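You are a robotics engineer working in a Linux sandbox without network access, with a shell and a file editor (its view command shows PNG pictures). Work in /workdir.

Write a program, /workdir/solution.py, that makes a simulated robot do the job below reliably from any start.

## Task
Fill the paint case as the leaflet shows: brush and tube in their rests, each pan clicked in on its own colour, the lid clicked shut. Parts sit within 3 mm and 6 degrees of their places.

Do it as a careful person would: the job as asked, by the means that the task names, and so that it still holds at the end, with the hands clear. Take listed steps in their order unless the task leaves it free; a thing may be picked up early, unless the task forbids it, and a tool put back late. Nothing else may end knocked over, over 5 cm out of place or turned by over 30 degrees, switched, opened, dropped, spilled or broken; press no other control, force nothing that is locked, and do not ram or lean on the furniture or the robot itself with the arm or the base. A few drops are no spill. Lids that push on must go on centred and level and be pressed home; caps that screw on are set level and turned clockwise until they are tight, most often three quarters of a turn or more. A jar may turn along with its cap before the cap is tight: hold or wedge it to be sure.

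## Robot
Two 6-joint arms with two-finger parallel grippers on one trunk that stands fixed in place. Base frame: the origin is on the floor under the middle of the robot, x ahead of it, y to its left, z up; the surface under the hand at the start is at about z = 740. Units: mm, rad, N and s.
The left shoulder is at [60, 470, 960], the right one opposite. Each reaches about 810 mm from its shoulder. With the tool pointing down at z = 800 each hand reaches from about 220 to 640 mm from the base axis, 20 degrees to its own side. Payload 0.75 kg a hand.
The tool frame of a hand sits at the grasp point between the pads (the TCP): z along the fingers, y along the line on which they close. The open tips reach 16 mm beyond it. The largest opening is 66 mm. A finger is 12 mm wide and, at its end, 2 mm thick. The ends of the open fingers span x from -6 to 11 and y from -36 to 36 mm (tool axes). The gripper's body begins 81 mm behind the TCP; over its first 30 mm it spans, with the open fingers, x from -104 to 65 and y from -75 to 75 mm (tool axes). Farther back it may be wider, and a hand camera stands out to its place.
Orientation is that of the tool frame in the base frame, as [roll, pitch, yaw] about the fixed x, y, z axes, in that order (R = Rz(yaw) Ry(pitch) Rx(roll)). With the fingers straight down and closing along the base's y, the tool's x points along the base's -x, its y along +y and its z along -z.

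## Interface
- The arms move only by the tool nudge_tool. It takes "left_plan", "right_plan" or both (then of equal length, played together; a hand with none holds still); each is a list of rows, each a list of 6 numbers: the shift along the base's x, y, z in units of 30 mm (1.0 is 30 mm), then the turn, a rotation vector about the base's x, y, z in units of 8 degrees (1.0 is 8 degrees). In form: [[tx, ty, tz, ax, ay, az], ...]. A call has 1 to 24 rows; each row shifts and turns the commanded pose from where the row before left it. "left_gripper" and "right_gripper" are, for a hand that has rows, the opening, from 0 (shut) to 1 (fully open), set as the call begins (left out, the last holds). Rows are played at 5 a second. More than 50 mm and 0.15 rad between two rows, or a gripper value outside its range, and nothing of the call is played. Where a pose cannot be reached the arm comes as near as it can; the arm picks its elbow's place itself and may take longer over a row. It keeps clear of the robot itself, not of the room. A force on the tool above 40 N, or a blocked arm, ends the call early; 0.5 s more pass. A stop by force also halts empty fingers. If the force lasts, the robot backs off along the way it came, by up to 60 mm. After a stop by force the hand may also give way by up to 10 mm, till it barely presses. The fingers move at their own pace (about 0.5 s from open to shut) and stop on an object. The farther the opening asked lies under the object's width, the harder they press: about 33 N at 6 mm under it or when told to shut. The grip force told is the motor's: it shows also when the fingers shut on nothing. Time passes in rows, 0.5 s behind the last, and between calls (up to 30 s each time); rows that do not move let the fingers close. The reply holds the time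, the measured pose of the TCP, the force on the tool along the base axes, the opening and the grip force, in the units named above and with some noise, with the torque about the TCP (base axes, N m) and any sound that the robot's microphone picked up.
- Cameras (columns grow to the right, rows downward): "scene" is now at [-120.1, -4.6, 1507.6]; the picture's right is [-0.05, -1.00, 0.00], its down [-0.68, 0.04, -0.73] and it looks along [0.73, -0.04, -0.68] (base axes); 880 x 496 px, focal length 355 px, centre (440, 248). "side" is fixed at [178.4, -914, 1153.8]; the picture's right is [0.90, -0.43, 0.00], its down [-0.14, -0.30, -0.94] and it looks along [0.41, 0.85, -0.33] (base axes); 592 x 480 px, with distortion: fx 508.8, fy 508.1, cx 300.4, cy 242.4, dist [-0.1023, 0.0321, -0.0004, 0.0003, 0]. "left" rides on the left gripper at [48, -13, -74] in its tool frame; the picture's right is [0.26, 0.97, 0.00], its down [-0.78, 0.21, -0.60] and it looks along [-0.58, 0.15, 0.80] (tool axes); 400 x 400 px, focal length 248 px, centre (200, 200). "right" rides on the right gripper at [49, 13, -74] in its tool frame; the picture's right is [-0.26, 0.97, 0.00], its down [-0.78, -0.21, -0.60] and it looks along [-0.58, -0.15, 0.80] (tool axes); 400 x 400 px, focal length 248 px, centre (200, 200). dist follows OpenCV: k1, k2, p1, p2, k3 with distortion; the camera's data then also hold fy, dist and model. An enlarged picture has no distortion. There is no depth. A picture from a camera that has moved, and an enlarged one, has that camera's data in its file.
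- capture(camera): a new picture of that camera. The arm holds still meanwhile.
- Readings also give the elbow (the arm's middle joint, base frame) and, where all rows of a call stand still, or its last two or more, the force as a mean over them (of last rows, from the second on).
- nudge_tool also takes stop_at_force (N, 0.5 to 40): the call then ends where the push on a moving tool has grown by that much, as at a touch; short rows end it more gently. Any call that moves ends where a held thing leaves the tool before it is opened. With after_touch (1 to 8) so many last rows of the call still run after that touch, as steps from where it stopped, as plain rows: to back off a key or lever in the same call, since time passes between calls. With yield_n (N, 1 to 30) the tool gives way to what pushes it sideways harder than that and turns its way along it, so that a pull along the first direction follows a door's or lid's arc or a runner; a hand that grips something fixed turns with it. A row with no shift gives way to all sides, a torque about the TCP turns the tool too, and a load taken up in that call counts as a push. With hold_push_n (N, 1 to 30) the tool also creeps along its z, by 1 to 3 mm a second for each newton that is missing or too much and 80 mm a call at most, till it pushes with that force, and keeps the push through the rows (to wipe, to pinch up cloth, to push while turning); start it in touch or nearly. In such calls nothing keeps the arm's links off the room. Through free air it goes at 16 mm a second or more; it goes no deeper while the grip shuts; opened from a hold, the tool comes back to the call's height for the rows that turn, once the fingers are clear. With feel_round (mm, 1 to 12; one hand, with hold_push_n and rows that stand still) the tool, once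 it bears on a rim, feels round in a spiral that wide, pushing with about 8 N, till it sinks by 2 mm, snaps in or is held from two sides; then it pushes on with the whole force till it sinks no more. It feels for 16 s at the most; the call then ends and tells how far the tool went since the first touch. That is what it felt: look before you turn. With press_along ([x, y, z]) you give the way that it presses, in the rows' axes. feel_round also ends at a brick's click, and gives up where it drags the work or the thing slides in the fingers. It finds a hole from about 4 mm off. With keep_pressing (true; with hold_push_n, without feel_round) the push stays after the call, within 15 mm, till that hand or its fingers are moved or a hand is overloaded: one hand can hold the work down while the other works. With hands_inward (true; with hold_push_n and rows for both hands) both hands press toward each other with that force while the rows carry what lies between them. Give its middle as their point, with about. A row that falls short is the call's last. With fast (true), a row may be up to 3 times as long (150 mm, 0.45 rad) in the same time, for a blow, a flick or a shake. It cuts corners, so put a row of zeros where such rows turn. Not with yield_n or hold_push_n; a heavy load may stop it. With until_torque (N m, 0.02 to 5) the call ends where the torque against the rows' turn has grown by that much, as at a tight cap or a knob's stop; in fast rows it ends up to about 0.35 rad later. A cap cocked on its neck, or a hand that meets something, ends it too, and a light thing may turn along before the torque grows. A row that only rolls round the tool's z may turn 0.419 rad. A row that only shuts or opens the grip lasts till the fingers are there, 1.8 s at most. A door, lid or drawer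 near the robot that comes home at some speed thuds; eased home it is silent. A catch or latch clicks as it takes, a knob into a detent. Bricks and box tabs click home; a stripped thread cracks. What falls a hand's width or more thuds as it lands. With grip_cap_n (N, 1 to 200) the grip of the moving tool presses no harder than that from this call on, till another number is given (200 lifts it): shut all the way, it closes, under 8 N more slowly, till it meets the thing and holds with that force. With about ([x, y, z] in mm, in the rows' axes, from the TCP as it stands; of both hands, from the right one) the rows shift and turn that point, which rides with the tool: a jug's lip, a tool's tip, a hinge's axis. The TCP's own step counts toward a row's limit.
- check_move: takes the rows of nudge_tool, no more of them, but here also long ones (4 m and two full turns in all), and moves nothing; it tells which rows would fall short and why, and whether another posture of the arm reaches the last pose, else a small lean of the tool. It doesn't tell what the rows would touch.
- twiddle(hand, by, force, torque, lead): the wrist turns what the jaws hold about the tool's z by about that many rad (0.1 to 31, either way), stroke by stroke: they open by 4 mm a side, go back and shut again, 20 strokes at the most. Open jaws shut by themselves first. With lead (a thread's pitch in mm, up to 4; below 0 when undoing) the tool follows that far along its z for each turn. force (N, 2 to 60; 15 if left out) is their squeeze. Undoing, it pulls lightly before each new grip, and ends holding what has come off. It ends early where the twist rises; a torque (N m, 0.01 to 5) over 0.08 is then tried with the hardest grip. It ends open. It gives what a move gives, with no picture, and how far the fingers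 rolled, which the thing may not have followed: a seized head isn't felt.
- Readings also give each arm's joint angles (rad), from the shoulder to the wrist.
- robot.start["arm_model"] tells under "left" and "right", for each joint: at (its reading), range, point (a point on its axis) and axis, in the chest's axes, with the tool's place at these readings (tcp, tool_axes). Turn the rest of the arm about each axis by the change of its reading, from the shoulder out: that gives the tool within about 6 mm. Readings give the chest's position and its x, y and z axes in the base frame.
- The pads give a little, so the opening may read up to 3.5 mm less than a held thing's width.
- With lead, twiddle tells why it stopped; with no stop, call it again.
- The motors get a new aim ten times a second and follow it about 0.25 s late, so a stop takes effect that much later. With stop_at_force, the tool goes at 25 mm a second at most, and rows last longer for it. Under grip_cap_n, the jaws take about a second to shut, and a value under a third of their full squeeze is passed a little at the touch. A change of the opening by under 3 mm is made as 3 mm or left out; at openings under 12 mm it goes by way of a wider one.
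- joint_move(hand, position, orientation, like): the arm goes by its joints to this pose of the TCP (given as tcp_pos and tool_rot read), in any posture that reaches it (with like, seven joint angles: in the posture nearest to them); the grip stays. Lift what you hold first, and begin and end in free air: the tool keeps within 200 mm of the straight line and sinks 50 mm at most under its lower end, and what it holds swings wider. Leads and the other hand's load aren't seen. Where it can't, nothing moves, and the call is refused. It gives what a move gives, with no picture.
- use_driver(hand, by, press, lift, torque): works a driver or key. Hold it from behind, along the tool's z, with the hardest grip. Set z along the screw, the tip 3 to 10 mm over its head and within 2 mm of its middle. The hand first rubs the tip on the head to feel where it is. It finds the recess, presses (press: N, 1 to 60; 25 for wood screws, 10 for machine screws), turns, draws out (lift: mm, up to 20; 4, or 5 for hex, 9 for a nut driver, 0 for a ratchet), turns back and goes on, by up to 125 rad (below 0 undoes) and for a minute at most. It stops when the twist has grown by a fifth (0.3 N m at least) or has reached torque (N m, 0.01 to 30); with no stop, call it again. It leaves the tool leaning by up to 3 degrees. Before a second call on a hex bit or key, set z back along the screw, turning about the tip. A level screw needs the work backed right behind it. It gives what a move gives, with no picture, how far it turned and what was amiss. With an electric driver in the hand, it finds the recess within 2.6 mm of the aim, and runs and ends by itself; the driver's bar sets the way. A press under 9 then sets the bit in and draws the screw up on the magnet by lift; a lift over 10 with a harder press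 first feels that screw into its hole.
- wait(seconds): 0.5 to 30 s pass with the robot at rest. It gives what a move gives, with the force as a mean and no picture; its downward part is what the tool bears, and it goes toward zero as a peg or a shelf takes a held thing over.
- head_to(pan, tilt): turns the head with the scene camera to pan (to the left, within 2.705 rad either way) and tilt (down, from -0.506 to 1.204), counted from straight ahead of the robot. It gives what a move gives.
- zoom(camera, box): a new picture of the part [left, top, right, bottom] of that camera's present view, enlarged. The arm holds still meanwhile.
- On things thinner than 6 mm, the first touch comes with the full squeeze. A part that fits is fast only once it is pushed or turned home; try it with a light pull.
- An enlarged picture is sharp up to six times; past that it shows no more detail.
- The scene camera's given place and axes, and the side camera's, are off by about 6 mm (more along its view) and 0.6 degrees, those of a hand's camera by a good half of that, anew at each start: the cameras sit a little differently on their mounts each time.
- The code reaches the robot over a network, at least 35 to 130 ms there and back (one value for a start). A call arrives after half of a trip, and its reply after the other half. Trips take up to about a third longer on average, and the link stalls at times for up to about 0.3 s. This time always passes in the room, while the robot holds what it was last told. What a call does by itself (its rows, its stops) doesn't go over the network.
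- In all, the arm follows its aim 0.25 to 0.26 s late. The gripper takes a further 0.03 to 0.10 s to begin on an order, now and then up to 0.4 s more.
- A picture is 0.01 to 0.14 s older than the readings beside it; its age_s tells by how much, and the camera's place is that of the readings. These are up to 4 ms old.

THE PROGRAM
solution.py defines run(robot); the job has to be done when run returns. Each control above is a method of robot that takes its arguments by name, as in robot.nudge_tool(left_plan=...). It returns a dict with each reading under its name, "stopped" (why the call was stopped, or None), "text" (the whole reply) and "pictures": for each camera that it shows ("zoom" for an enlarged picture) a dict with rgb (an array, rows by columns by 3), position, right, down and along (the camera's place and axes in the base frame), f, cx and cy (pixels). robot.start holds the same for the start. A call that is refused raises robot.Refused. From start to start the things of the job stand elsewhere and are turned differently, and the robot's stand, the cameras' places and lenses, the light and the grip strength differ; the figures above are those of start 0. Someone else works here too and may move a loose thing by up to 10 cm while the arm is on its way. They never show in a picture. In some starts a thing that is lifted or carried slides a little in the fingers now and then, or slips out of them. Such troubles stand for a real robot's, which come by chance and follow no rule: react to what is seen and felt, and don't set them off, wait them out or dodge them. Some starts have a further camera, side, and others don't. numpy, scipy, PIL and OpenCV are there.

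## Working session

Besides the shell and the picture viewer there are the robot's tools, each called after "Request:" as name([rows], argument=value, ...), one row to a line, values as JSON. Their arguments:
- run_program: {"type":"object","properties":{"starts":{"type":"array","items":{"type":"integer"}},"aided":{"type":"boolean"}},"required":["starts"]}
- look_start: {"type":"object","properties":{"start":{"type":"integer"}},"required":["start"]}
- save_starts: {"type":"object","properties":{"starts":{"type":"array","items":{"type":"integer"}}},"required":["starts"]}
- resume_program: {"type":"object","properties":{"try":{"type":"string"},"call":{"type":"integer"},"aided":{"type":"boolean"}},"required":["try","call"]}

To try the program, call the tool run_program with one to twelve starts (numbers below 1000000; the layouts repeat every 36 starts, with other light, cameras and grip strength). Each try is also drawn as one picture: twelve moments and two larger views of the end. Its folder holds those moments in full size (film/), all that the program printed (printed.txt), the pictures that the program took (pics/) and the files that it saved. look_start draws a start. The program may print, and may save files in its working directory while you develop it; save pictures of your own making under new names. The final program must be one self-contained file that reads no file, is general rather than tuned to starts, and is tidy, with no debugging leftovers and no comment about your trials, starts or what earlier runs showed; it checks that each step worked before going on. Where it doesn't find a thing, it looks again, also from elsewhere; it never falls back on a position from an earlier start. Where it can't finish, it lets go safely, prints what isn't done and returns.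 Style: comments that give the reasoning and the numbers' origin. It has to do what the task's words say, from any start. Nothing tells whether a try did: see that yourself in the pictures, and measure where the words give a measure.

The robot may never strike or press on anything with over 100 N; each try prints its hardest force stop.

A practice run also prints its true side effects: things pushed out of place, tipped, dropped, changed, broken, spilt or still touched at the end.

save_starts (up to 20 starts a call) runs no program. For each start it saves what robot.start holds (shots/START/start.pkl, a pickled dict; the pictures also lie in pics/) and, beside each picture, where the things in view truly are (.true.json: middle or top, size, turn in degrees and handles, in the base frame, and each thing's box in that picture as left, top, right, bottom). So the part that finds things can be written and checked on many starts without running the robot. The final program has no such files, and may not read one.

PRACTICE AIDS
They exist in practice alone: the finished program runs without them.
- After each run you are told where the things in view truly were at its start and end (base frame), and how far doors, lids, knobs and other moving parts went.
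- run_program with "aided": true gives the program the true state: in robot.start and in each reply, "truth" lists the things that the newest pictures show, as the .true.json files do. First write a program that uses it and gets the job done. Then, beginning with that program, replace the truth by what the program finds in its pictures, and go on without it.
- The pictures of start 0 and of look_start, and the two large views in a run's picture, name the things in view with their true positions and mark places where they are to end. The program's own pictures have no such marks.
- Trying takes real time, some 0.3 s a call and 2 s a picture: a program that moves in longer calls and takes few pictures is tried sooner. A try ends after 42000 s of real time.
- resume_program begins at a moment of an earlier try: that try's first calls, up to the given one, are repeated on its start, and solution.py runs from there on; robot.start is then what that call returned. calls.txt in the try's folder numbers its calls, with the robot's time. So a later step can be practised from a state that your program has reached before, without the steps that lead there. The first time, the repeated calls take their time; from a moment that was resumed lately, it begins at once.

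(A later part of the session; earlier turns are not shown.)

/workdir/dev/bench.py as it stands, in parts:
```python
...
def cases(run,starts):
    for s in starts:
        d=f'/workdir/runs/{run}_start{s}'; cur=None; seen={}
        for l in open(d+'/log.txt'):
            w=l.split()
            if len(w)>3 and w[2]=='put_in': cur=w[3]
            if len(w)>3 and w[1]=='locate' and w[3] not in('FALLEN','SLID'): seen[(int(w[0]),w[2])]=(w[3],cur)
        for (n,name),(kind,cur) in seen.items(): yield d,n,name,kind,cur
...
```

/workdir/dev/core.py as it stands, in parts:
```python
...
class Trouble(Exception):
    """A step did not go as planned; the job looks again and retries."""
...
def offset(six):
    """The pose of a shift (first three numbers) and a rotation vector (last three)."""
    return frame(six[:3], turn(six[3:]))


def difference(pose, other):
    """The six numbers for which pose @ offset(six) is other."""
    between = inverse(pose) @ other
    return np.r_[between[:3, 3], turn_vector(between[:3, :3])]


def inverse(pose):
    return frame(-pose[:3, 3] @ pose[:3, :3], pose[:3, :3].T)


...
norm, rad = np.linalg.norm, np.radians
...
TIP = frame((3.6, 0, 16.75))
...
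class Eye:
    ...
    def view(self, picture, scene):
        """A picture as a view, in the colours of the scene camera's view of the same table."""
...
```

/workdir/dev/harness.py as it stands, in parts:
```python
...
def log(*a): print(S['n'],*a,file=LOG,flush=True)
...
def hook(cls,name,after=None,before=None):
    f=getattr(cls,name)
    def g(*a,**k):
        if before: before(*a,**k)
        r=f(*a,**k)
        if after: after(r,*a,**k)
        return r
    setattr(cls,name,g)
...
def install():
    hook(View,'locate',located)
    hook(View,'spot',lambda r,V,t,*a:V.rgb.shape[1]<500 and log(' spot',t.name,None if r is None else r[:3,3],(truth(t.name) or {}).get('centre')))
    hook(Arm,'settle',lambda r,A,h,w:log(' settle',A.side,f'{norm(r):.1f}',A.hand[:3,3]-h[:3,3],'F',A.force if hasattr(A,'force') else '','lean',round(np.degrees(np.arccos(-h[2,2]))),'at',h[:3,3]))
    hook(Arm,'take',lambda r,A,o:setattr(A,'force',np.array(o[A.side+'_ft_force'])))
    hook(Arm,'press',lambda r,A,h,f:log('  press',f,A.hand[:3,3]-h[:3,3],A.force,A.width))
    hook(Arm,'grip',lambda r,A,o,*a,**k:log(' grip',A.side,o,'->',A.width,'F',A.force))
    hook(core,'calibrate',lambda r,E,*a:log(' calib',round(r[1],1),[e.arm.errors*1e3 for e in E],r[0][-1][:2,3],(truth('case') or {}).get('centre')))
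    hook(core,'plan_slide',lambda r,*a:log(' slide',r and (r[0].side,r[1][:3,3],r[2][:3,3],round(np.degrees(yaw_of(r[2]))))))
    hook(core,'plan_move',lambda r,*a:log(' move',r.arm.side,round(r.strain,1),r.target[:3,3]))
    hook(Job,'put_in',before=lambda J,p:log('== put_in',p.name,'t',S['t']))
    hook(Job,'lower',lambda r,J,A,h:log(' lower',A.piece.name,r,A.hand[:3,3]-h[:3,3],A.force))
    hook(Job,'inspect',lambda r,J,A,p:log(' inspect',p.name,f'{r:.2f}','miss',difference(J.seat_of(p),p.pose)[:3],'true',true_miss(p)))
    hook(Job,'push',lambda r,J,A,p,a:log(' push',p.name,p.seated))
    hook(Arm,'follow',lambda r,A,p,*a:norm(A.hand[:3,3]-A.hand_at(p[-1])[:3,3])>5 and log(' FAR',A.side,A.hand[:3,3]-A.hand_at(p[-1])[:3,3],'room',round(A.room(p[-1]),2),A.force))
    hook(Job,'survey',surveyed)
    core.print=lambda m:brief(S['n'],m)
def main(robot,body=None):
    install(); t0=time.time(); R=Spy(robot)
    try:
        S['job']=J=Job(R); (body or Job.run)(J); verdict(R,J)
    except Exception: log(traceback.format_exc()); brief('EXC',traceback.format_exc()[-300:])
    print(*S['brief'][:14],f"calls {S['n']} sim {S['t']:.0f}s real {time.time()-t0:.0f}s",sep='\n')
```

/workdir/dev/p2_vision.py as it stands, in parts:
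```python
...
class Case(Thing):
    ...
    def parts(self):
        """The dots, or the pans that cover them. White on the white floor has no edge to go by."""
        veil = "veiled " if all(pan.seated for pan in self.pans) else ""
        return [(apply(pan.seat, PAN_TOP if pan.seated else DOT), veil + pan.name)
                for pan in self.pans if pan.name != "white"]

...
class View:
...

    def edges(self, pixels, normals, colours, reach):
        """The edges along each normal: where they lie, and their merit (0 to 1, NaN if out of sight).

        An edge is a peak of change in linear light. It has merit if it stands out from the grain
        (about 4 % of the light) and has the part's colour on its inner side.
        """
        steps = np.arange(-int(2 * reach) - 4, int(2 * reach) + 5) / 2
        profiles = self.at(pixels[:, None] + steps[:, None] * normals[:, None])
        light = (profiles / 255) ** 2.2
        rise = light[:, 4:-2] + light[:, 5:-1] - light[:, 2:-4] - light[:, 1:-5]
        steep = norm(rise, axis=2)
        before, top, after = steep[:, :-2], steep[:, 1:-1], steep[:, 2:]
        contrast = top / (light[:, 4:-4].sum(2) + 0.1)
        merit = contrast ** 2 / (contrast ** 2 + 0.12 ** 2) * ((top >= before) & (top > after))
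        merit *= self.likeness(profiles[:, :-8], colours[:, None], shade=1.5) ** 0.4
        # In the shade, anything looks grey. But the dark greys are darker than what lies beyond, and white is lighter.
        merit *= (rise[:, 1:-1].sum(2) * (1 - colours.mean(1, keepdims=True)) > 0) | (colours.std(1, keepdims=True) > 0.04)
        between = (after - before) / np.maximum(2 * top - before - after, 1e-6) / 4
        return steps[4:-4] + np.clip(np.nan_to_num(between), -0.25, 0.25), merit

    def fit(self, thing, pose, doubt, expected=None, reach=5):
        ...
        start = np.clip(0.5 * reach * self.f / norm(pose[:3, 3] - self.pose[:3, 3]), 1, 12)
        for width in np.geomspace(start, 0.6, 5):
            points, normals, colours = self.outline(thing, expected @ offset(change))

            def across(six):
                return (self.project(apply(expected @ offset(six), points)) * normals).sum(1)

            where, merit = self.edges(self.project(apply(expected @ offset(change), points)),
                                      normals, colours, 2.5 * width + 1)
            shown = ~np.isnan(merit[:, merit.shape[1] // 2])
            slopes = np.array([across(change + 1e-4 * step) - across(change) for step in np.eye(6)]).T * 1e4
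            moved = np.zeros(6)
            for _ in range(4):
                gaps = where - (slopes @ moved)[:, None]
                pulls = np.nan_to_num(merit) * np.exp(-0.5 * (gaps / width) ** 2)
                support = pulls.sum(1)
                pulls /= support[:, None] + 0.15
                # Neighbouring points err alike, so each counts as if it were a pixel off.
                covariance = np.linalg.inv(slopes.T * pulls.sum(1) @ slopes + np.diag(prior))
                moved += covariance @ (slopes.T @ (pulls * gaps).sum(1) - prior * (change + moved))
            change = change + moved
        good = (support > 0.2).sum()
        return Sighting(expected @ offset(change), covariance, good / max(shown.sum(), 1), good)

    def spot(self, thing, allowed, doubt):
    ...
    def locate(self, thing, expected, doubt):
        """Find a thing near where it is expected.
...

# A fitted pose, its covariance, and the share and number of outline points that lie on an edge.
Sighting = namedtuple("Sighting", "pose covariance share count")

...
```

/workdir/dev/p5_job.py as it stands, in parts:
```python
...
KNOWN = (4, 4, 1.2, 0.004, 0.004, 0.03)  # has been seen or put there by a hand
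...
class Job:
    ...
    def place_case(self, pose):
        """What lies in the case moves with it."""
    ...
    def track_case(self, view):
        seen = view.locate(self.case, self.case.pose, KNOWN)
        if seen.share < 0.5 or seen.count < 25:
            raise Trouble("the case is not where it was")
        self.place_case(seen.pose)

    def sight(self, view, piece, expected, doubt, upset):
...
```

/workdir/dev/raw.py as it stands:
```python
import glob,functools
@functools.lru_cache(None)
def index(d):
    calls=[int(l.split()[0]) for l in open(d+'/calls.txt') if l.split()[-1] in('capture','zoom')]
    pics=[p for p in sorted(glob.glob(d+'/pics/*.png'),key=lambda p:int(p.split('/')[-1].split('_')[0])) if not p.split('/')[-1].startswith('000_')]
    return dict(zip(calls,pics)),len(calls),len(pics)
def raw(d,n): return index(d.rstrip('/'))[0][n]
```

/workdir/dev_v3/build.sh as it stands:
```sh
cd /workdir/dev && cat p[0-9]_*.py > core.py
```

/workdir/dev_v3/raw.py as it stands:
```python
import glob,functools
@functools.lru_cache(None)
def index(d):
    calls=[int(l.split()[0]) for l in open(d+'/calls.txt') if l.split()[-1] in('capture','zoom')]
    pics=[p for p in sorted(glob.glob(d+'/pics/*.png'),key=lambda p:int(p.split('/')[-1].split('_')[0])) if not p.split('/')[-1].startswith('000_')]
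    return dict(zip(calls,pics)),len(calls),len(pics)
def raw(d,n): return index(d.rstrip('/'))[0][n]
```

```bash
cd /workdir/dev; python3 - <<'E'
def sub(f,a,b):
    s=open(f).read(); assert s.count(a)==1,(f,a,s.count(a)); open(f,'w').write(s.replace(a,b))
sub('p2_vision.py','''        # In the shade, anything looks grey. But the dark greys are darker than what lies beyond, and white is lighter.
        merit *= (rise[:, 1:-1].sum(2) * (1 - colours.mean(1, keepdims=True)) > 0) | (colours.std(1, keepdims=True) > 0.04)
''','''        if on_white:
            # The shaded floor looks grey too, but only a grey dot is darker than what lies round it.
            merit *= (rise[:, 1:-1].sum(2) > 0) | (colours.std(1, keepdims=True) > 0.04)
''')
sub('p2_vision.py','def edges(self, pixels, normals, colours, reach):','def edges(self, pixels, normals, colours, reach, on_white):')
sub('p2_vision.py','normals, colours, 2.5 * width + 1)','normals, colours, 2.5 * width + 1, isinstance(thing, Case))')
E
sh build.sh; cat > t41.py <<'E'
from bench import *
from multiprocessing import Pool
L=[c for c in cases('022',(0,3,8,20,33,22)) if c[2]=='case']
R=Pool(2).map(one,L)
v=np.array([(r[1],r[2],norm(r[3][:2]),abs(np.degrees(r[3][5]))) for r in R]); print(len(v),'share',np.percentile(v[:,0],[2,10,50]),'count',np.percentile(v[:,1],[0,2,10,50]),'xy',np.percentile(v[:,2],[50,90,98]),'yaw',np.percentile(v[:,3],[50,90,98]))
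for r in R:
    if r[1]<0.7 or r[2]<50: print(r[0][0][-7:],r[0][1:],round(r[1],2),r[2],r[3][:3],np.degrees(r[3][5]).round(1))
E
python3 t41.py; sed -i 's/for pan in self.pans if pan.name != "white"\]/for pan in self.pans if pan.name not in ("white","grey")]/' core.py; python3 t41.py; sh build.sh
```

```text
222 share [0.69 0.77 0.98] count [ 30.   67.   82.  137.5] xy [0.78 2.07 3.15] yaw [0.09 0.4  1.2 ]
_start3 (173, 'case', 'KNOWN', 'yellow') 1.0 46 [-0.21  0.58 -0.08] -0.0
start20 (224, 'case', 'KNOWN', 'blue') 1.0 48 [ 0.32  0.92 -0.66] -0.1
start20 (436, 'case', 'KNOWN', 'black') 0.66 145 [-0.59 -0.78  0.1 ] 0.2
start33 (91, 'case', 'KNOWN', 'tube') 0.66 68 [ 0.57 -3.21  1.09] 2.4
start33 (100, 'case', 'KNOWN', 'tube') 0.69 62 [-1.59  1.53  0.92] -1.8
start33 (112, 'case', 'KNOWN', 'tube') 0.23 30 [-1.63  1.64  0.1 ] -1.5
start33 (513, 'case', 'KNOWN', 'black') 0.7 113 [1.09 0.57 1.43] 0.4
start33 (559, 'case', 'KNOWN', 'lid') 0.69 194 [-0.16  0.32 -1.02] 0.0
222 share [0.73 0.87 0.98] count [  7.    46.42  72.   130.  ] xy [0.79 2.01 3.35] yaw [0.09 0.44 1.22]
_start3 (173, 'case', 'KNOWN', 'yellow') 1.0 46 [-0.21  0.58 -0.08] -0.0
start20 (224, 'case', 'KNOWN', 'blue') 0.47 7 [ 2.44  1.76 -0.05] -2.6
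start20 (235, 'case', 'KNOWN', 'blue') 1.0 35 [ 0.05 -0.08  0.07] 0.2
start33 (100, 'case', 'KNOWN', 'tube') 0.69 48 [-0.02 -1.57  1.28] 1.0
start33 (112, 'case', 'KNOWN', 'tube') 0.25 28 [-1.6   1.56 -0.08] -1.4
start33 (269, 'case', 'KNOWN', 'blue') 0.95 39 [ 1.01 -1.64 -0.14] -0.4
start33 (280, 'case', 'KNOWN', 'blue') 1.0 47 [-1.74  0.53 -0.14] 0.0
```

```bash
cd /workdir/dev; python3 - <<'E'
def sub(f,a,b):
    s=open(f).read(); assert s.count(a)==1,(f,a,s.count(a)); open(f,'w').write(s.replace(a,b))
sub('p2_vision.py','''        good = (support > 0.2).sum()
        return Sighting(expected @ offset(change), covariance, good / max(shown.sum(), 1), good)
''','''        good = (support > 0.2).sum()
        return Sighting(expected @ offset(change), covariance, shown.sum(), good, good / max(shown.sum(), 1))
''')
sub('p2_vision.py','''# A fitted pose, its covariance, and the share and number of outline points that lie on an edge.
Sighting = namedtuple("Sighting", "pose covariance share count")''','''# A fitted pose, its covariance, how many outline points are in the picture, and the number and share of
# those that lie on an edge.
Sighting = namedtuple("Sighting", "pose covariance shown count share")''')
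sub('p5_job.py','''        seen = view.locate(self.case, self.case.pose, KNOWN)
        if seen.share < 0.5 or seen.count < 25:
            raise Trouble("the case is not where it was")
        self.place_case(seen.pose)
''','''        """Measure the case anew, unless the picture shows less than half a dot's worth of it."""
        seen = view.locate(self.case, self.case.pose, KNOWN)
        if seen.shown >= 30:
            if seen.share < 0.5:
                raise Trouble("the case is not where it was")
            self.place_case(seen.pose)
''')
sub('harness.py',"    hook(Job,'survey',surveyed)","""    hook(Job,'survey',surveyed)
    def searched(r,V,t,al):
        if V.rgb.shape[1]<500 and S.get('hunting'):
            log(' search',t.name,f'{r[1]:.2f}',r[0][:3,3]); os.makedirs('ov',exist_ok=True); pickle.dump((V.rgb.astype(np.float16),V.pose,V.white,V.f,V.centre,t.name,S['all'],S['job'].case.pose,[p.seated for p in S['job'].pieces]),open(f"ov/{S['n']:03d}.hunt",'wb'))
    hook(View,'search',searched)
    hook(Job,'hunt',lambda r,*a:S.update(hunting=0),lambda *a:S.update(hunting=1))
    hook(Eye,'find_fingers',lambda r,E:log(' fingers',E.arm.side,difference(inverse(TIP)@E.told@E.fingers.pose,np.eye(4))[:3],round(E.fingers.share,2)))""")
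E
sh build.sh; cat ../solution.py; df -h /workdir | tail -1; du -sh ../runs
```

```text
import sys; sys.path.insert(0,'/workdir/dev')
from harness import *
def run(robot): main(robot)
/dev/vda        252G  3.2G   78G   4% /
1.3G	../runs
```

Request:
run_program(starts=[40,52,58,39,6,10,11,12,14,15], aided=true)

```text
start 40: the program ran to its end; ended at 848 s after 462 calls; force stops 0; side effects: none; picture: runs/024_start40/film.png
truly, at the start (base frame, mm): paint case middle [473.0, -44.0, 747.0], turned -179.0 degrees; short brush middle [643.0, 299.0, 754.0], turned -89.0 degrees; paint tube middle [516.0, 127.0, 751.0], turned 0.0 degrees; teal paint pan middle [443.0, 324.0, 751.0], turned 91.0 degrees; red paint pan middle [445.0, 249.0, 751.0], turned 91.0 degrees; black paint pan middle [446.0, 174.0, 751.0], turned 91.0 degrees; yellow paint pan middle [508.0, 325.0, 751.0], turned 91.0 degrees; purple paint pan middle [510.0, 250.0, 751.0], turned 91.0 degrees; white paint pan middle [532.0, 191.0, 751.0], turned 126.0 degrees; green paint pan middle [573.0, 327.0, 751.0], turned 91.0 degrees; pink paint pan middle [585.0, 188.0, 751.0], turned -75.0 degrees; blue paint pan middle [446.0, -266.0, 751.0], turned 89.0 degrees; brown paint pan middle [512.0, -267.0, 751.0], turned 89.0 degrees; orange paint pan middle [566.0, -288.0, 751.0], turned -18.0 degrees; grey paint pan middle [644.0, -271.0, 751.0], turned 89.0 degrees; case lid middle [541.0, -405.0, 762.0], turned -1.0 degrees
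truly, at the end (base frame, mm): paint case middle [387.0, 6.0, 747.0], turned -167.0 degrees; short brush middle [425.0, 15.0, 755.0], turned -167.0 degrees; paint tube middle [306.0, -12.0, 755.0], turned -167.0 degrees; teal paint pan middle [472.0, 62.0, 753.0], turned 85.0 degrees; red paint pan middle [413.0, -25.0, 753.0], turned 69.0 degrees; black paint pan middle [360.0, 37.0, 753.0], turned 100.0 degrees; yellow paint pan middle [488.0, -8.0, 753.0], turned 60.0 degrees; purple paint pan middle [339.0, -42.0, 753.0], turned 79.0 degrees; white paint pan middle [286.0, 20.0, 753.0], turned 173.0 degrees; green paint pan middle [435.0, 54.0, 753.0], turned 53.0 degrees; pink paint pan middle [376.0, -33.0, 753.0], turned -69.0 degrees; blue paint pan middle [302.0, -50.0, 753.0], turned 135.0 degrees; brown paint pan middle [398.0, 45.0, 753.0], turned 107.0 degrees; orange paint pan middle [451.0, -17.0, 753.0], turned 25.0 degrees; grey paint pan middle [323.0, 28.0, 753.0], turned 132.0 degrees; case lid middle [387.0, 6.0, 765.0], turned 13.0 degrees
VERDICT ok ['tube [-0.3 -0.7  0. ] 0', 'brush [-0.1 -0.2  0. ] 0']
24 Setback: the case is not where it was.
461 The case is filled and shut.
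calls 462 sim 847s real 1031s

start 52: the program ran to its end; ended at 220 s after 105 calls; force stops 0; side effects: none; picture: runs/024_start52/film.png
truly, at the start (base frame, mm): paint case middle [523.0, 4.0, 747.0], turned 10.0 degrees; short brush middle [650.0, 396.0, 754.0], turned -90.0 degrees; paint tube middle [632.0, 224.0, 751.0], turned -1.0 degrees; teal paint pan middle [450.0, 425.0, 751.0], turned 90.0 degrees; red paint pan middle [453.0, 333.0, 751.0], turned 20.0 degrees; black paint pan middle [464.0, 280.0, 751.0], turned 90.0 degrees; yellow paint pan middle [515.0, 425.0, 751.0], turned 90.0 degrees; purple paint pan middle [520.0, 317.0, 751.0], turned -93.0 degrees; white paint pan middle [518.0, 246.0, 751.0], turned 118.0 degrees; green paint pan middle [580.0, 425.0, 751.0], turned 90.0 degrees; pink paint pan middle [519.0, 368.0, 751.0], turned 65.0 degrees; blue paint pan middle [445.0, -166.0, 751.0], turned 90.0 degrees; brown paint pan middle [511.0, -166.0, 751.0], turned 90.0 degrees; orange paint pan middle [592.0, -183.0, 751.0], turned -100.0 degrees; grey paint pan middle [643.0, -165.0, 751.0], turned 90.0 degrees; case lid middle [545.0, -303.0, 762.0], turned 0.0 degrees
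truly, at the end (base frame, mm): paint case middle [343.0, 6.0, 747.0], turned 78.0 degrees; short brush middle [650.0, 396.0, 754.0], turned -90.0 degrees; paint tube middle [632.0, 224.0, 751.0], turned -1.0 degrees; teal paint pan middle [450.0, 425.0, 751.0], turned 90.0 degrees; red paint pan middle [453.0, 333.0, 751.0], turned 20.0 degrees; black paint pan middle [464.0, 280.0, 751.0], turned 90.0 degrees; yellow paint pan middle [515.0, 425.0, 751.0], turned 90.0 degrees; purple paint pan middle [520.0, 317.0, 751.0], turned -93.0 degrees; white paint pan middle [518.0, 246.0, 751.0], turned 118.0 degrees; green paint pan middle [580.0, 425.0, 751.0], turned 90.0 degrees; pink paint pan middle [519.0, 368.0, 751.0], turned 65.0 degrees; blue paint pan middle [445.0, -166.0, 751.0], turned 90.0 degrees; brown paint pan middle [511.0, -166.0, 751.0], turned 90.0 degrees; orange paint pan middle [592.0, -183.0, 751.0], turned -100.0 degrees; grey paint pan middle [643.0, -165.0, 751.0], turned 90.0 degrees; case lid middle [545.0, -303.0, 762.0], turned 0.0 degrees
VERDICT ['tube [ 190.  -237.4   -4. ]', 'brush [ 484.3 -219.2   -1. ]', 'red [361.7 -75.6  -2. ]', 'yellow [ 540.6 -117.1   -2. ]', 'orange [ -76.1 -318.9   -2. ]', 'blue [-242.  -171.5   -2. ]', 'purple [ 284.  -144.5   -2. ]', 'pink [ 371.7 -132.9   -2. ]', 'green [ 516.1 -108.7   -2. ]', 'teal [527.1  18.5  -2. ]', 'brown [-114.3 -164.1   -2. ]', 'grey [-161.9 -293.    -2. ]', 'white [176.1 -85.3  -2. ]', 'black [274.2 -25.4  -2. ]', 'lid [-260.2 -261.8   -3. ]'] ['tube [ 190.  -237.4   -4. ] -79', 'brush [ 484.3 -219.2   -1. ] -168']
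66 Setback: there is no way to take the tube.
72 Setback: there is no way to take the tube.
74 Setback: there is no way to take the tube.
76 Setback: there is no way to take the tube.
94 Setback: there is no way to take the tube.
100 Setback: there is no way to take the tube.
102 Setback: there is no way to take the tube.
104 Setback: there is no way to take the tube.
104 Not in place: tube, brush, red, yellow, orange, blue, purple, pink, green, teal, brown, grey, white, black, lid.
calls 105 sim 203s real 280s

start 58: the program ran to its end; ended at 953 s after 539 calls; force stops 0; side effects: none; picture: runs/024_start58/film.png
truly, at the start (base frame, mm): paint case middle [485.0, -87.0, 747.0], turned -77.0 degrees; short brush middle [639.0, 257.0, 754.0], turned -92.0 degrees; paint tube middle [634.0, 126.0, 754.0], turned -92.0 degrees; teal paint pan middle [441.0, 294.0, 751.0], turned 88.0 degrees; red paint pan middle [435.0, 246.0, 751.0], turned -169.0 degrees; black paint pan middle [435.0, 144.0, 751.0], turned 88.0 degrees; yellow paint pan middle [506.0, 291.0, 751.0], turned 88.0 degrees; purple paint pan middle [537.0, 239.0, 751.0], turned 126.0 degrees; white paint pan middle [523.0, 114.0, 751.0], turned -134.0 degrees; green paint pan middle [571.0, 289.0, 751.0], turned 88.0 degrees; pink paint pan middle [584.0, 135.0, 751.0], turned 123.0 degrees; blue paint pan middle [425.0, -296.0, 751.0], turned 89.0 degrees; brown paint pan middle [491.0, -297.0, 751.0], turned 89.0 degrees; orange paint pan middle [557.0, -297.0, 751.0], turned 89.0 degrees; grey paint pan middle [610.0, -284.0, 751.0], turned 94.0 degrees; case lid middle [523.0, -434.0, 762.0], turned -1.0 degrees
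truly, at the end (base frame, mm): paint case middle [333.0, -58.0, 747.0], turned -108.0 degrees; short brush middle [346.0, -20.0, 755.0], turned -108.0 degrees; paint tube middle [308.0, -136.0, 755.0], turned -108.0 degrees; teal paint pan middle [328.0, 43.0, 753.0], turned 47.0 degrees; red paint pan middle [373.0, -51.0, 753.0], turned 154.0 degrees; black paint pan middle [293.0, -65.0, 753.0], turned 59.0 degrees; yellow paint pan middle [397.0, 21.0, 753.0], turned 59.0 degrees; purple paint pan middle [350.0, -123.0, 753.0], turned 85.0 degrees; white paint pan middle [270.0, -137.0, 753.0], turned -148.0 degrees; green paint pan middle [316.0, 7.0, 753.0], turned 22.0 degrees; pink paint pan middle [361.0, -87.0, 753.0], turned 92.0 degrees; blue paint pan middle [338.0, -159.0, 753.0], turned 110.0 degrees; brown paint pan middle [305.0, -29.0, 753.0], turned 141.0 degrees; orange paint pan middle [385.0, -15.0, 753.0], turned 120.0 degrees; grey paint pan middle [281.0, -101.0, 753.0], turned 136.0 degrees; case lid middle [333.0, -58.0, 765.0], turned 72.0 degrees
VERDICT ok ['tube [-1.4  0.3  0. ] 0', 'brush [-1.2  0.6  0. ] 0']
538 The case is filled and shut.
calls 539 sim 952s real 1161s

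start 39: the program ran to its end; ended at 868 s after 485 calls; force stops 0; side effects: none; picture: runs/024_start39/film.png
truly, at the start (base frame, mm): paint case middle [476.0, -97.0, 747.0], turned 157.0 degrees; short brush middle [628.0, 238.0, 754.0], turned -99.0 degrees; paint tube middle [556.0, 201.0, 751.0], turned -180.0 degrees; teal paint pan middle [435.0, 298.0, 751.0], turned 81.0 degrees; red paint pan middle [424.0, 237.0, 751.0], turned -108.0 degrees; black paint pan middle [410.0, 181.0, 751.0], turned 122.0 degrees; yellow paint pan middle [499.0, 288.0, 751.0], turned 81.0 degrees; purple paint pan middle [488.0, 214.0, 751.0], turned 81.0 degrees; white paint pan middle [476.0, 140.0, 751.0], turned 81.0 degrees; green paint pan middle [564.0, 278.0, 751.0], turned 81.0 degrees; pink paint pan middle [551.0, 104.0, 751.0], turned 76.0 degrees; blue paint pan middle [459.0, -333.0, 751.0], turned 91.0 degrees; brown paint pan middle [540.0, -366.0, 751.0], turned 80.0 degrees; orange paint pan middle [558.0, -318.0, 751.0], turned -76.0 degrees; grey paint pan middle [645.0, -363.0, 751.0], turned -86.0 degrees; case lid middle [559.0, -469.0, 762.0], turned 1.0 degrees
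truly, at the end (base frame, mm): paint case middle [371.0, 0.0, 747.0], turned 167.0 degrees; short brush middle [409.0, -9.0, 755.0], turned 167.0 degrees; paint tube middle [290.0, 18.0, 755.0], turned 167.0 degrees; teal paint pan middle [471.0, 14.0, 753.0], turned 51.0 degrees; red paint pan middle [381.0, -40.0, 753.0], turned -128.0 degrees; black paint pan middle [360.0, 39.0, 753.0], turned 112.0 degrees; yellow paint pan middle [456.0, -56.0, 753.0], turned 42.0 degrees; purple paint pan middle [307.0, -23.0, 753.0], turned 47.0 degrees; white paint pan middle [286.0, 56.0, 753.0], turned 84.0 degrees; green paint pan middle [434.0, 22.0, 753.0], turned 43.0 degrees; pink paint pan middle [344.0, -31.0, 753.0], turned 59.0 degrees; blue paint pan middle [270.0, -14.0, 753.0], turned 176.0 degrees; brown paint pan middle [397.0, 31.0, 753.0], turned 105.0 degrees; orange paint pan middle [419.0, -48.0, 753.0], turned -54.0 degrees; grey paint pan middle [323.0, 47.0, 753.0], turned 0.0 degrees; case lid middle [371.0, 0.0, 765.0], turned -13.0 degrees
VERDICT ok ['tube [-0.3  0.7  0. ] 0', 'brush [-0.1  0.2  0. ] 0']
484 The case is filled and shut.
calls 485 sim 867s real 1035s

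start 6: the program ran to its end; ended at 946 s after 521 calls; force stops 0; side effects: none; picture: runs/024_start6/film.png
truly, at the start (base frame, mm): paint case middle [568.0, -115.0, 747.0], turned -83.0 degrees; short brush middle [639.0, 251.0, 754.0], turned -91.0 degrees; paint tube middle [637.0, 120.0, 754.0], turned -91.0 degrees; teal paint pan middle [439.0, 282.0, 751.0], turned 89.0 degrees; red paint pan middle [598.0, 191.0, 751.0], turned -103.0 degrees; black paint pan middle [422.0, 149.0, 751.0], turned 123.0 degrees; yellow paint pan middle [504.0, 282.0, 751.0], turned 89.0 degrees; purple paint pan middle [455.0, 205.0, 751.0], turned 0.0 degrees; white paint pan middle [502.0, 132.0, 751.0], turned 89.0 degrees; green paint pan middle [569.0, 281.0, 751.0], turned 89.0 degrees; pink paint pan middle [589.0, 123.0, 751.0], turned 7.0 degrees; blue paint pan middle [446.0, -328.0, 751.0], turned 90.0 degrees; brown paint pan middle [498.0, -355.0, 751.0], turned -151.0 degrees; orange paint pan middle [578.0, -328.0, 751.0], turned 90.0 degrees; grey paint pan middle [644.0, -328.0, 751.0], turned 90.0 degrees; case lid middle [545.0, -465.0, 762.0], turned 0.0 degrees
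truly, at the end (base frame, mm): paint case middle [370.0, -13.0, 747.0], turned -12.0 degrees; short brush middle [332.0, -5.0, 755.0], turned -12.0 degrees; paint tube middle [451.0, -31.0, 755.0], turned -12.0 degrees; teal paint pan middle [269.0, -29.0, 753.0], turned 107.0 degrees; red paint pan middle [359.0, 26.0, 753.0], turned -128.0 degrees; black paint pan middle [381.0, -53.0, 753.0], turned 112.0 degrees; yellow paint pan middle [284.0, 42.0, 753.0], turned 40.0 degrees; purple paint pan middle [433.0, 10.0, 753.0], turned -10.0 degrees; white paint pan middle [455.0, -68.0, 753.0], turned 75.0 degrees; green paint pan middle [307.0, -37.0, 753.0], turned 78.0 degrees; pink paint pan middle [396.0, 18.0, 753.0], turned -15.0 degrees; blue paint pan middle [470.0, 2.0, 753.0], turned 102.0 degrees; brown paint pan middle [344.0, -45.0, 753.0], turned -144.0 degrees; orange paint pan middle [322.0, 34.0, 753.0], turned 107.0 degrees; grey paint pan middle [418.0, -60.0, 753.0], turned 123.0 degrees; case lid middle [370.0, -13.0, 765.0], turned -12.0 degrees
VERDICT ok ['tube [-0.3 -0.8  0. ] 0', 'brush [ 0.2 -0.1  0. ] 0']
173 Setback: the yellow is not where it was.
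520 The case is filled and shut.
calls 521 sim 946s real 1117s

start 10: the program ran to its end; ended at 882 s after 517 calls; force stops 0; side effects: none; picture: runs/024_start10/film.png
truly, at the start (base frame, mm): paint case middle [548.0, -31.0, 747.0], turned -165.0 degrees; short brush middle [650.0, 346.0, 754.0], turned -90.0 degrees; paint tube middle [650.0, 215.0, 754.0], turned -90.0 degrees; teal paint pan middle [450.0, 375.0, 751.0], turned 90.0 degrees; red paint pan middle [456.0, 317.0, 751.0], turned -53.0 degrees; black paint pan middle [450.0, 225.0, 751.0], turned 90.0 degrees; yellow paint pan middle [515.0, 375.0, 751.0], turned 90.0 degrees; purple paint pan middle [519.0, 316.0, 751.0], turned 1.0 degrees; white paint pan middle [609.0, 325.0, 751.0], turned 130.0 degrees; green paint pan middle [580.0, 375.0, 751.0], turned 90.0 degrees; pink paint pan middle [579.0, 241.0, 751.0], turned -111.0 degrees; blue paint pan middle [446.0, -228.0, 751.0], turned 90.0 degrees; brown paint pan middle [501.0, -224.0, 751.0], turned 0.0 degrees; orange paint pan middle [578.0, -228.0, 751.0], turned 90.0 degrees; grey paint pan middle [644.0, -228.0, 751.0], turned 90.0 degrees; case lid middle [545.0, -365.0, 762.0], turned 0.0 degrees
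truly, at the end (base frame, mm): paint case middle [393.0, 0.0, 747.0], turned -147.0 degrees; short brush middle [427.0, 21.0, 755.0], turned -148.0 degrees; paint tube middle [323.0, -44.0, 755.0], turned -147.0 degrees; teal paint pan middle [454.0, 81.0, 753.0], turned 85.0 degrees; red paint pan middle [428.0, -20.0, 753.0], turned -90.0 degrees; black paint pan middle [358.0, 20.0, 753.0], turned 120.0 degrees; yellow paint pan middle [493.0, 21.0, 753.0], turned 59.0 degrees; purple paint pan middle [364.0, -61.0, 753.0], turned -89.0 degrees; white paint pan middle [294.0, -21.0, 753.0], turned 47.0 degrees; green paint pan middle [422.0, 61.0, 753.0], turned 58.0 degrees; pink paint pan middle [396.0, -41.0, 753.0], turned 180.0 degrees; blue paint pan middle [332.0, -81.0, 753.0], turned 116.0 degrees; brown paint pan middle [390.0, 40.0, 753.0], turned 21.0 degrees; orange paint pan middle [461.0, 0.0, 753.0], turned 118.0 degrees; grey paint pan middle [326.0, 0.0, 753.0], turned 98.0 degrees; case lid middle [393.0, 0.0, 765.0], turned 33.0 degrees
VERDICT ok ['tube [-0.6 -1.2  0. ] 0', 'brush [-1.   0.9  0. ] -1']
516 The case is filled and shut.
calls 517 sim 882s real 1048s

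start 11: the program ran to its end; ended at 1178 s after 626 calls; force stops 0; side effects: none; picture: runs/024_start11/film.png
truly, at the start (base frame, mm): paint case middle [543.0, -24.0, 747.0], turned -5.0 degrees; short brush middle [647.0, 285.0, 754.0], turned -94.0 degrees; paint tube middle [565.0, 143.0, 751.0], turned 73.0 degrees; teal paint pan middle [450.0, 327.0, 751.0], turned 86.0 degrees; red paint pan middle [445.0, 252.0, 751.0], turned 86.0 degrees; black paint pan middle [440.0, 177.0, 751.0], turned 86.0 degrees; yellow paint pan middle [514.0, 323.0, 751.0], turned 86.0 degrees; purple paint pan middle [566.0, 213.0, 751.0], turned 89.0 degrees; white paint pan middle [505.0, 173.0, 751.0], turned 86.0 degrees; green paint pan middle [579.0, 319.0, 751.0], turned 86.0 degrees; pink paint pan middle [564.0, 266.0, 751.0], turned 14.0 degrees; blue paint pan middle [427.0, -273.0, 751.0], turned 90.0 degrees; brown paint pan middle [493.0, -273.0, 751.0], turned 90.0 degrees; orange paint pan middle [545.0, -299.0, 751.0], turned -90.0 degrees; grey paint pan middle [612.0, -299.0, 751.0], turned 18.0 degrees; case lid middle [526.0, -410.0, 762.0], turned 0.0 degrees
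truly, at the end (base frame, mm): paint case middle [370.0, -20.0, 747.0], turned 25.0 degrees; short brush middle [335.0, -36.0, 755.0], turned 25.0 degrees; paint tube middle [445.0, 15.0, 755.0], turned 25.0 degrees; teal paint pan middle [299.0, -93.0, 753.0], turned -3.0 degrees; red paint pan middle [337.0, 5.0, 753.0], turned 36.0 degrees; black paint pan middle [402.0, -45.0, 753.0], turned 114.0 degrees; yellow paint pan middle [268.0, -27.0, 753.0], turned 94.0 degrees; purple paint pan middle [406.0, 37.0, 753.0], turned 107.0 degrees; white paint pan middle [471.0, -13.0, 753.0], turned 106.0 degrees; green paint pan middle [333.0, -77.0, 753.0], turned 52.0 degrees; pink paint pan middle [372.0, 21.0, 753.0], turned -77.0 degrees; blue paint pan middle [441.0, 53.0, 753.0], turned 107.0 degrees; brown paint pan middle [368.0, -61.0, 753.0], turned 135.0 degrees; orange paint pan middle [303.0, -11.0, 753.0], turned -54.0 degrees; grey paint pan middle [436.0, -29.0, 753.0], turned 50.0 degrees; case lid middle [526.0, -410.0, 762.0], turned 0.0 degrees
VERDICT ['lid [ -23.4 -419.4   -3. ]'] ['tube [-0.5  0.   0. ] 0', 'brush [0.5 0.3 0. ] 0']
215 Setback: the purple is not where it was.
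439 Setback: the case is not where it was.
465 Setback: the case is not to be seen.
491 Setback: the case is not to be seen.
517 Setback: the case is not to be seen.
543 Setback: the case is not to be seen.
569 Setback: the case is not to be seen.
595 Setback: the case is not to be seen.
621 Setback: the case is not to be seen.
625 Not in place: lid.
calls 626 sim 1178s real 1335s

start 12: the program ran to its end; ended at 1138 s after 669 calls; force stops 0; side effects: none; picture: runs/024_start12/film.png
truly, at the start (base frame, mm): paint case middle [519.0, -116.0, 747.0], turned 6.0 degrees; short brush middle [650.0, 296.0, 754.0], turned -90.0 degrees; paint tube middle [582.0, 179.0, 751.0], turned 7.0 degrees; teal paint pan middle [450.0, 325.0, 751.0], turned 90.0 degrees; red paint pan middle [447.0, 238.0, 751.0], turned -127.0 degrees; black paint pan middle [450.0, 175.0, 751.0], turned 90.0 degrees; yellow paint pan middle [515.0, 325.0, 751.0], turned 90.0 degrees; purple paint pan middle [515.0, 278.0, 751.0], turned -63.0 degrees; white paint pan middle [515.0, 175.0, 751.0], turned 90.0 degrees; green paint pan middle [580.0, 325.0, 751.0], turned 90.0 degrees; pink paint pan middle [580.0, 250.0, 751.0], turned 90.0 degrees; blue paint pan middle [455.0, -279.0, 751.0], turned 92.0 degrees; brown paint pan middle [537.0, -313.0, 751.0], turned -32.0 degrees; orange paint pan middle [586.0, -275.0, 751.0], turned 92.0 degrees; grey paint pan middle [652.0, -272.0, 751.0], turned 92.0 degrees; case lid middle [559.0, -413.0, 762.0], turned 2.0 degrees
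truly, at the end (base frame, mm): paint case middle [319.0, 30.0, 747.0], turned -85.0 degrees; short brush middle [316.0, 68.0, 755.0], turned -85.0 degrees; paint tube middle [327.0, -52.0, 755.0], turned -85.0 degrees; teal paint pan middle [275.0, 121.0, 753.0], turned 55.0 degrees; red paint pan middle [354.0, 52.0, 753.0], turned -158.0 degrees; black paint pan middle [285.0, 8.0, 753.0], turned 14.0 degrees; yellow paint pan middle [347.0, 128.0, 753.0], turned 44.0 degrees; purple paint pan middle [360.0, -24.0, 753.0], turned -77.0 degrees; white paint pan middle [292.0, -68.0, 753.0], turned 48.0 degrees; green paint pan middle [278.0, 84.0, 753.0], turned 104.0 degrees; pink paint pan middle [357.0, 14.0, 753.0], turned 61.0 degrees; blue paint pan middle [364.0, -61.0, 753.0], turned 94.0 degrees; brown paint pan middle [282.0, 46.0, 753.0], turned 3.0 degrees; orange paint pan middle [350.0, 90.0, 753.0], turned 128.0 degrees; grey paint pan middle [288.0, -30.0, 753.0], turned 80.0 degrees; case lid middle [319.0, 30.0, 765.0], turned 95.0 degrees
VERDICT ok ['tube [-0.9  0.8  0. ] 0', 'brush [0.9 0.3 0. ] 0']
668 The case is filled and shut.
calls 669 sim 1138s real 1394s

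start 14: the program ran to its end; ended at 932 s after 521 calls; force stops 0; side effects: none; picture: runs/024_start14/film.png
truly, at the start (base frame, mm): paint case middle [570.0, -67.0, 747.0], turned -72.0 degrees; short brush middle [637.0, 286.0, 754.0], turned -96.0 degrees; paint tube middle [563.0, 246.0, 751.0], turned 173.0 degrees; teal paint pan middle [441.0, 335.0, 751.0], turned 84.0 degrees; red paint pan middle [433.0, 260.0, 751.0], turned 84.0 degrees; black paint pan middle [426.0, 186.0, 751.0], turned 84.0 degrees; yellow paint pan middle [505.0, 328.0, 751.0], turned 84.0 degrees; purple paint pan middle [498.0, 254.0, 751.0], turned 84.0 degrees; white paint pan middle [490.0, 179.0, 751.0], turned 84.0 degrees; green paint pan middle [570.0, 322.0, 751.0], turned 84.0 degrees; pink paint pan middle [553.0, 149.0, 751.0], turned -48.0 degrees; blue paint pan middle [446.0, -278.0, 751.0], turned 90.0 degrees; brown paint pan middle [512.0, -278.0, 751.0], turned 90.0 degrees; orange paint pan middle [580.0, -310.0, 751.0], turned 46.0 degrees; grey paint pan middle [644.0, -278.0, 751.0], turned 90.0 degrees; case lid middle [545.0, -415.0, 762.0], turned 0.0 degrees
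truly, at the end (base frame, mm): paint case middle [381.0, -10.0, 747.0], turned 17.0 degrees; short brush middle [344.0, -21.0, 755.0], turned 17.0 degrees; paint tube middle [461.0, 15.0, 755.0], turned 17.0 degrees; teal paint pan middle [301.0, -72.0, 753.0], turned 102.0 degrees; red paint pan middle [352.0, 19.0, 753.0], turned 47.0 degrees; black paint pan middle [410.0, -39.0, 753.0], turned 102.0 degrees; yellow paint pan middle [280.0, -3.0, 753.0], turned 91.0 degrees; purple paint pan middle [425.0, 41.0, 753.0], turned 77.0 degrees; white paint pan middle [482.0, -16.0, 753.0], turned 98.0 degrees; green paint pan middle [337.0, -61.0, 753.0], turned 26.0 degrees; pink paint pan middle [389.0, 30.0, 753.0], turned -51.0 degrees; blue paint pan middle [461.0, 53.0, 753.0], turned 161.0 degrees; brown paint pan middle [373.0, -50.0, 753.0], turned 127.0 degrees; orange paint pan middle [316.0, 8.0, 753.0], turned 22.0 degrees; grey paint pan middle [446.0, -27.0, 753.0], turned 117.0 degrees; case lid middle [381.0, -10.0, 765.0], turned 17.0 degrees
VERDICT ok ['tube [0.5 0.5 0. ] 0', 'brush [0.4 0.3 0. ] 0']
54 Setback: the hands' views of the case do not agree.
338 Setback: the teal is not where it was.
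520 The case is filled and shut.
calls 521 sim 932s real 1106s

start 15: the program ran to its end; ended at 942 s after 554 calls; force stops 0; side effects: none; picture: runs/024_start15/film.png
truly, at the start (base frame, mm): paint case middle [490.0, -27.0, 747.0], turned -167.0 degrees; short brush middle [638.0, 311.0, 754.0], turned -97.0 degrees; paint tube middle [621.0, 181.0, 754.0], turned -97.0 degrees; teal paint pan middle [443.0, 366.0, 751.0], turned 83.0 degrees; red paint pan middle [518.0, 229.0, 751.0], turned 44.0 degrees; black paint pan middle [436.0, 195.0, 751.0], turned 130.0 degrees; yellow paint pan middle [508.0, 357.0, 751.0], turned 83.0 degrees; purple paint pan middle [498.0, 283.0, 751.0], turned 83.0 degrees; white paint pan middle [573.0, 218.0, 751.0], turned 149.0 degrees; green paint pan middle [572.0, 349.0, 751.0], turned 83.0 degrees; pink paint pan middle [563.0, 275.0, 751.0], turned 83.0 degrees; blue paint pan middle [446.0, -278.0, 751.0], turned 90.0 degrees; brown paint pan middle [512.0, -278.0, 751.0], turned 90.0 degrees; orange paint pan middle [562.0, -274.0, 751.0], turned 153.0 degrees; grey paint pan middle [644.0, -278.0, 751.0], turned 90.0 degrees; case lid middle [545.0, -415.0, 762.0], turned 0.0 degrees
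truly, at the end (base frame, mm): paint case middle [390.0, 2.0, 747.0], turned -158.0 degrees; short brush middle [427.0, 17.0, 755.0], turned -158.0 degrees; paint tube middle [314.0, -30.0, 755.0], turned -158.0 degrees; teal paint pan middle [464.0, 71.0, 753.0], turned 74.0 degrees; red paint pan middle [422.0, -24.0, 753.0], turned 14.0 degrees; black paint pan middle [359.0, 28.0, 753.0], turned 57.0 degrees; yellow paint pan middle [492.0, 5.0, 753.0], turned 41.0 degrees; purple paint pan middle [351.0, -53.0, 753.0], turned 95.0 degrees; white paint pan middle [289.0, -1.0, 753.0], turned 163.0 degrees; green paint pan middle [429.0, 57.0, 753.0], turned 55.0 degrees; pink paint pan middle [386.0, -39.0, 753.0], turned 91.0 degrees; blue paint pan middle [316.0, -67.0, 753.0], turned 91.0 degrees; brown paint pan middle [394.0, 43.0, 753.0], turned 121.0 degrees; orange paint pan middle [457.0, -10.0, 753.0], turned -164.0 degrees; grey paint pan middle [324.0, 14.0, 753.0], turned 136.0 degrees; case lid middle [390.0, 2.0, 765.0], turned 22.0 degrees
VERDICT ok ['tube [-0.8  1.2  0. ] 0', 'brush [-0.9 -0.   0. ] 0']
553 The case is filled and shut.
calls 554 sim 942s real 1153s
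```

```bash
cd /workdir; f() { cut -c1-200 runs/024_start$1/log.txt | grep -v "off {" | awk -v a=$2 -v b=$3 '$1>=a && $1<=b'; echo; }; f 11 432 450; f 52 56 67| cut -c1-420;  f 40 20 25; f 14 36 55 | cut -c1-170
```

```text
432  push black True
437  locate tube KNOWN share 0.75 n 66 moved [ 1.   0.6 -0.4] [-0.   0.  -0.1] at [448.3  22.3 755. ] 25.9 true ([445.0, 15.0, 755.0], 25.0, 0)
437  locate case KNOWN share 0.61 n 91 moved [ 0.7  2.3 -1.2] [-0.1  0.2 -0. ] at [372.4 -12.7 745. ] 26.0 true ([370.0, -20.0, 747.0], 25.0, 0)
437  inspect tube 0.59 miss [ 0.3 -1.7  1.1] true (array([-0.5,  0. ,  0. ]), 0)
439  locate brush KNOWN share 0.92 n 102 moved [ 0.6 -1.6  1.2] [ 0.  -0.  -0.4] at [338.5 -31.  755.1] 25.6 true ([335.0, -36.0, 755.0], 25.0, 0)
439  locate case KNOWN share 0.46 n 138 moved [-0.3 -0.9  0.3] [-0.2  0.1 -0.5] at [372.5 -13.6 745.3] 25.5 true ([370.0, -20.0, 747.0], 25.0, 0)
439 ## 439 Setback: the case is not where it was.
440  grip right 66.0 -> 65.7 F [-1.1 -2.  -0.2]
447  search case 0.22 [ 273.2 -143.9  746. ]
447  spot case None [370.0, -20.0, 747.0]

56  calib 0.8 [array([ 39.4,   0.7,   6.6, -94.7, -33.8,  16.8]), array([ -3.9,   6.6, -12.5,  10.2,  18.2,  25.3])] [342.    8.5] [343.0, 6.0, 747.0]
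58  calib 0.8 [array([ 39.2,   1. ,   6.5, -94.7, -34.1,  15.6]), array([ -3.8,   6.8, -12.7,  10.3,  18.1,  24.3])] [342.1   8.4] [343.0, 6.0, 747.0]
62  calib 0.9 [array([ 37. ,   3.5,   2.9, -94.1, -34.9,  12.1]), array([ -2.5,  10.1, -17.8,  10.6,  18.1,  24.2])] [343.6   7.7] [343.0, 6.0, 747.0]
64  calib 0.9 [array([ 37.3,   3.8,   2.5, -94.2, -34.8,  12.4]), array([ -2.5,   9.6, -16.9,  10.9,  17.9,  24.1])] [343.5   7.5] [343.0, 6.0, 747.0]
66  calib 0.8 [array([ 37.6,   4.2,   1.8, -94.3, -34.4,  13.3]), array([ -2.6,   9. , -15.8,  11.4,  17.9,  23.9])] [343.5   7.3] [343.0, 6.0, 747.0]
66  calib 0.8 [array([ 37.6,   4.2,   1.8, -94.3, -34.4,  13.3]), array([ -2.6,   9. , -15.8,  11.4,  17.9,  23.9])] [343.5   7.3] [343.0, 6.0, 747.0]
66 == put_in tube t 128.6
66 ## 66 Setback: there is no way to take the tube.
67  grip right 66.0 -> 65.9 F [0.1 0.7 0.2]

20  calib 0.6 [array([-14.9,   3.7,  -8.4,  29.9,  30.5, -15.6]), array([-24. ,  -0.6,   2.5,  43.7, -17.5,  11.3])] [471.  -42.7] [473.0, -44.0, 747.0]
22  calib 0.7 [array([-15.5,   3.7,  -8.2,  29.9,  30.6, -16.4]), array([-24.7,   0.3,   1.2,  44.5, -16.5,  10. ])] [471.3 -42.4] [473.0, -44.0, 747.0]
22  calib 0.7 [array([-15.5,   3.7,  -8.2,  29.9,  30.6, -16.4]), array([-24.7,   0.3,   1.2,  44.5, -16.5,  10. ])] [471.3 -42.4] [473.0, -44.0, 747.0]
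22  slide ('right', array([44.5, -0. ,  2. ]), array([388.,   6., 746.]), -168)
24  locate case KNOWN share 0.03 n 7 moved [-0.9 -2.2  0.5] [-0.  -0.  -1.4] at [472.1 -40.2 746.5] -179.6 true ([543.0, 10.0, 747.0], -178.0, 0)
24 ## 24 Setback: the case is not where it was.
25  grip right 66.0 -> 65.9 F [-1.9 -2.9 -1.1]

36  locate case KNOWN share 1.00 n 184 moved [ 1.1 -2.7  0.7] [ 0.2 -0.1 -0.5] at [377.9  -8.2 746.7] 18.5 true ([379.0, -7.0, 747.0], 18.0, 0)
36  slide None
40 == survey {'tray': [550, -373], 'tube': [554, 247], 'brush': [630, 289], 'red': [423, 259], 'yellow': [495, 329], 'orange': [584, -313], 'blue': [447, -282], 'purple':
42  calib 2.7 [array([  7.1,  19. , -32.9, -16.6,  35.2,   8. ]), array([ 1.7, -3. ,  6.8, -2.8, -3. , -1.7])] [379.7  -7.2] [379.0, -7.0, 747.0]
44  calib 4.4 [array([  0.5,   4.2,  -6.5,  -4.3,  25.3, -11.5]), array([ -2.7,  -1.4,   4.6,  -1.3,  -4. , -13.3])] [377.5  -5.5] [379.0, -7.0, 747.0]
46  calib 4.7 [array([  0.6,   8.2, -13.5,  -5.6,  26.8, -10.8]), array([ -1.2,  -1.3,   4.5,  -1.2,  -4.1, -13.3])] [378.   -6.6] [379.0, -7.0, 747.0]
50  calib 4.9 [array([  1.9,   6.2, -10.1,  -5.5,  25.8, -10.4]), array([ -1.6,  -3.1,   7.6,  -0.5,  -3.9, -15.2])] [376.9  -6.4] [379.0, -7.0, 747.0]
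52  calib 4.9 [array([  2.6,   6.8, -10.9,  -5.2,  25.4, -11.1]), array([ -0.5,  -3.7,   8.5,  -2. ,  -2.7, -14.7])] [376.6  -7. ] [379.0, -7.0, 747.0]
54  calib 4.9 [array([  2.1,   6.7, -10.8,  -5.1,  25.1, -11.2]), array([ -0.5,  -2.7,   7. ,  -2.4,  -2.9, -13.7])] [376.8  -6.9] [379.0, -7.0, 747.0]
54  calib 4.9 [array([  2.1,   6.7, -10.8,  -5.1,  25.1, -11.2]), array([ -0.5,  -2.7,   7. ,  -2.4,  -2.9, -13.7])] [376.8  -6.9] [379.0, -7.0, 747.0]
54 ## 54 Setback: the hands' views of the case do not agree.
55  grip right 66.0 -> 65.7 F [ 0.5  0.5 -1.4]
```

```bash
cd /workdir; ls runs/024_start11/ov | tail -n +1 | grep "^43[0-9]"; python3 -c "
import cv2,numpy as np,sys
sys.path.insert(0,'dev')
from raw import raw
import glob
a=cv2.imread(glob.glob('runs/024_start11/ov/439_case_KNOWN.jpg')[0])
z=[p for p in sorted(glob.glob('runs/024_start52/pics/*zoom.png'))][-2]
b=cv2.imread(z); b=cv2.resize(b[60:400,430:880],None,fx=800/450,fy=800/450); b=np.vstack([b,np.zeros((800-len(b),800,3),np.uint8)])
cv2.imwrite('pics/a.png',np.hstack([a,b]))"
```

```text
437_case.pkl
437_case.png
437_case_KNOWN.jpg
437_tube.pkl
437_tube.png
437_tube_KNOWN.jpg
439_brush.pkl
439_brush.png
439_brush_KNOWN.jpg
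439_case.pkl
439_case.png
439_case_KNOWN.jpg
```

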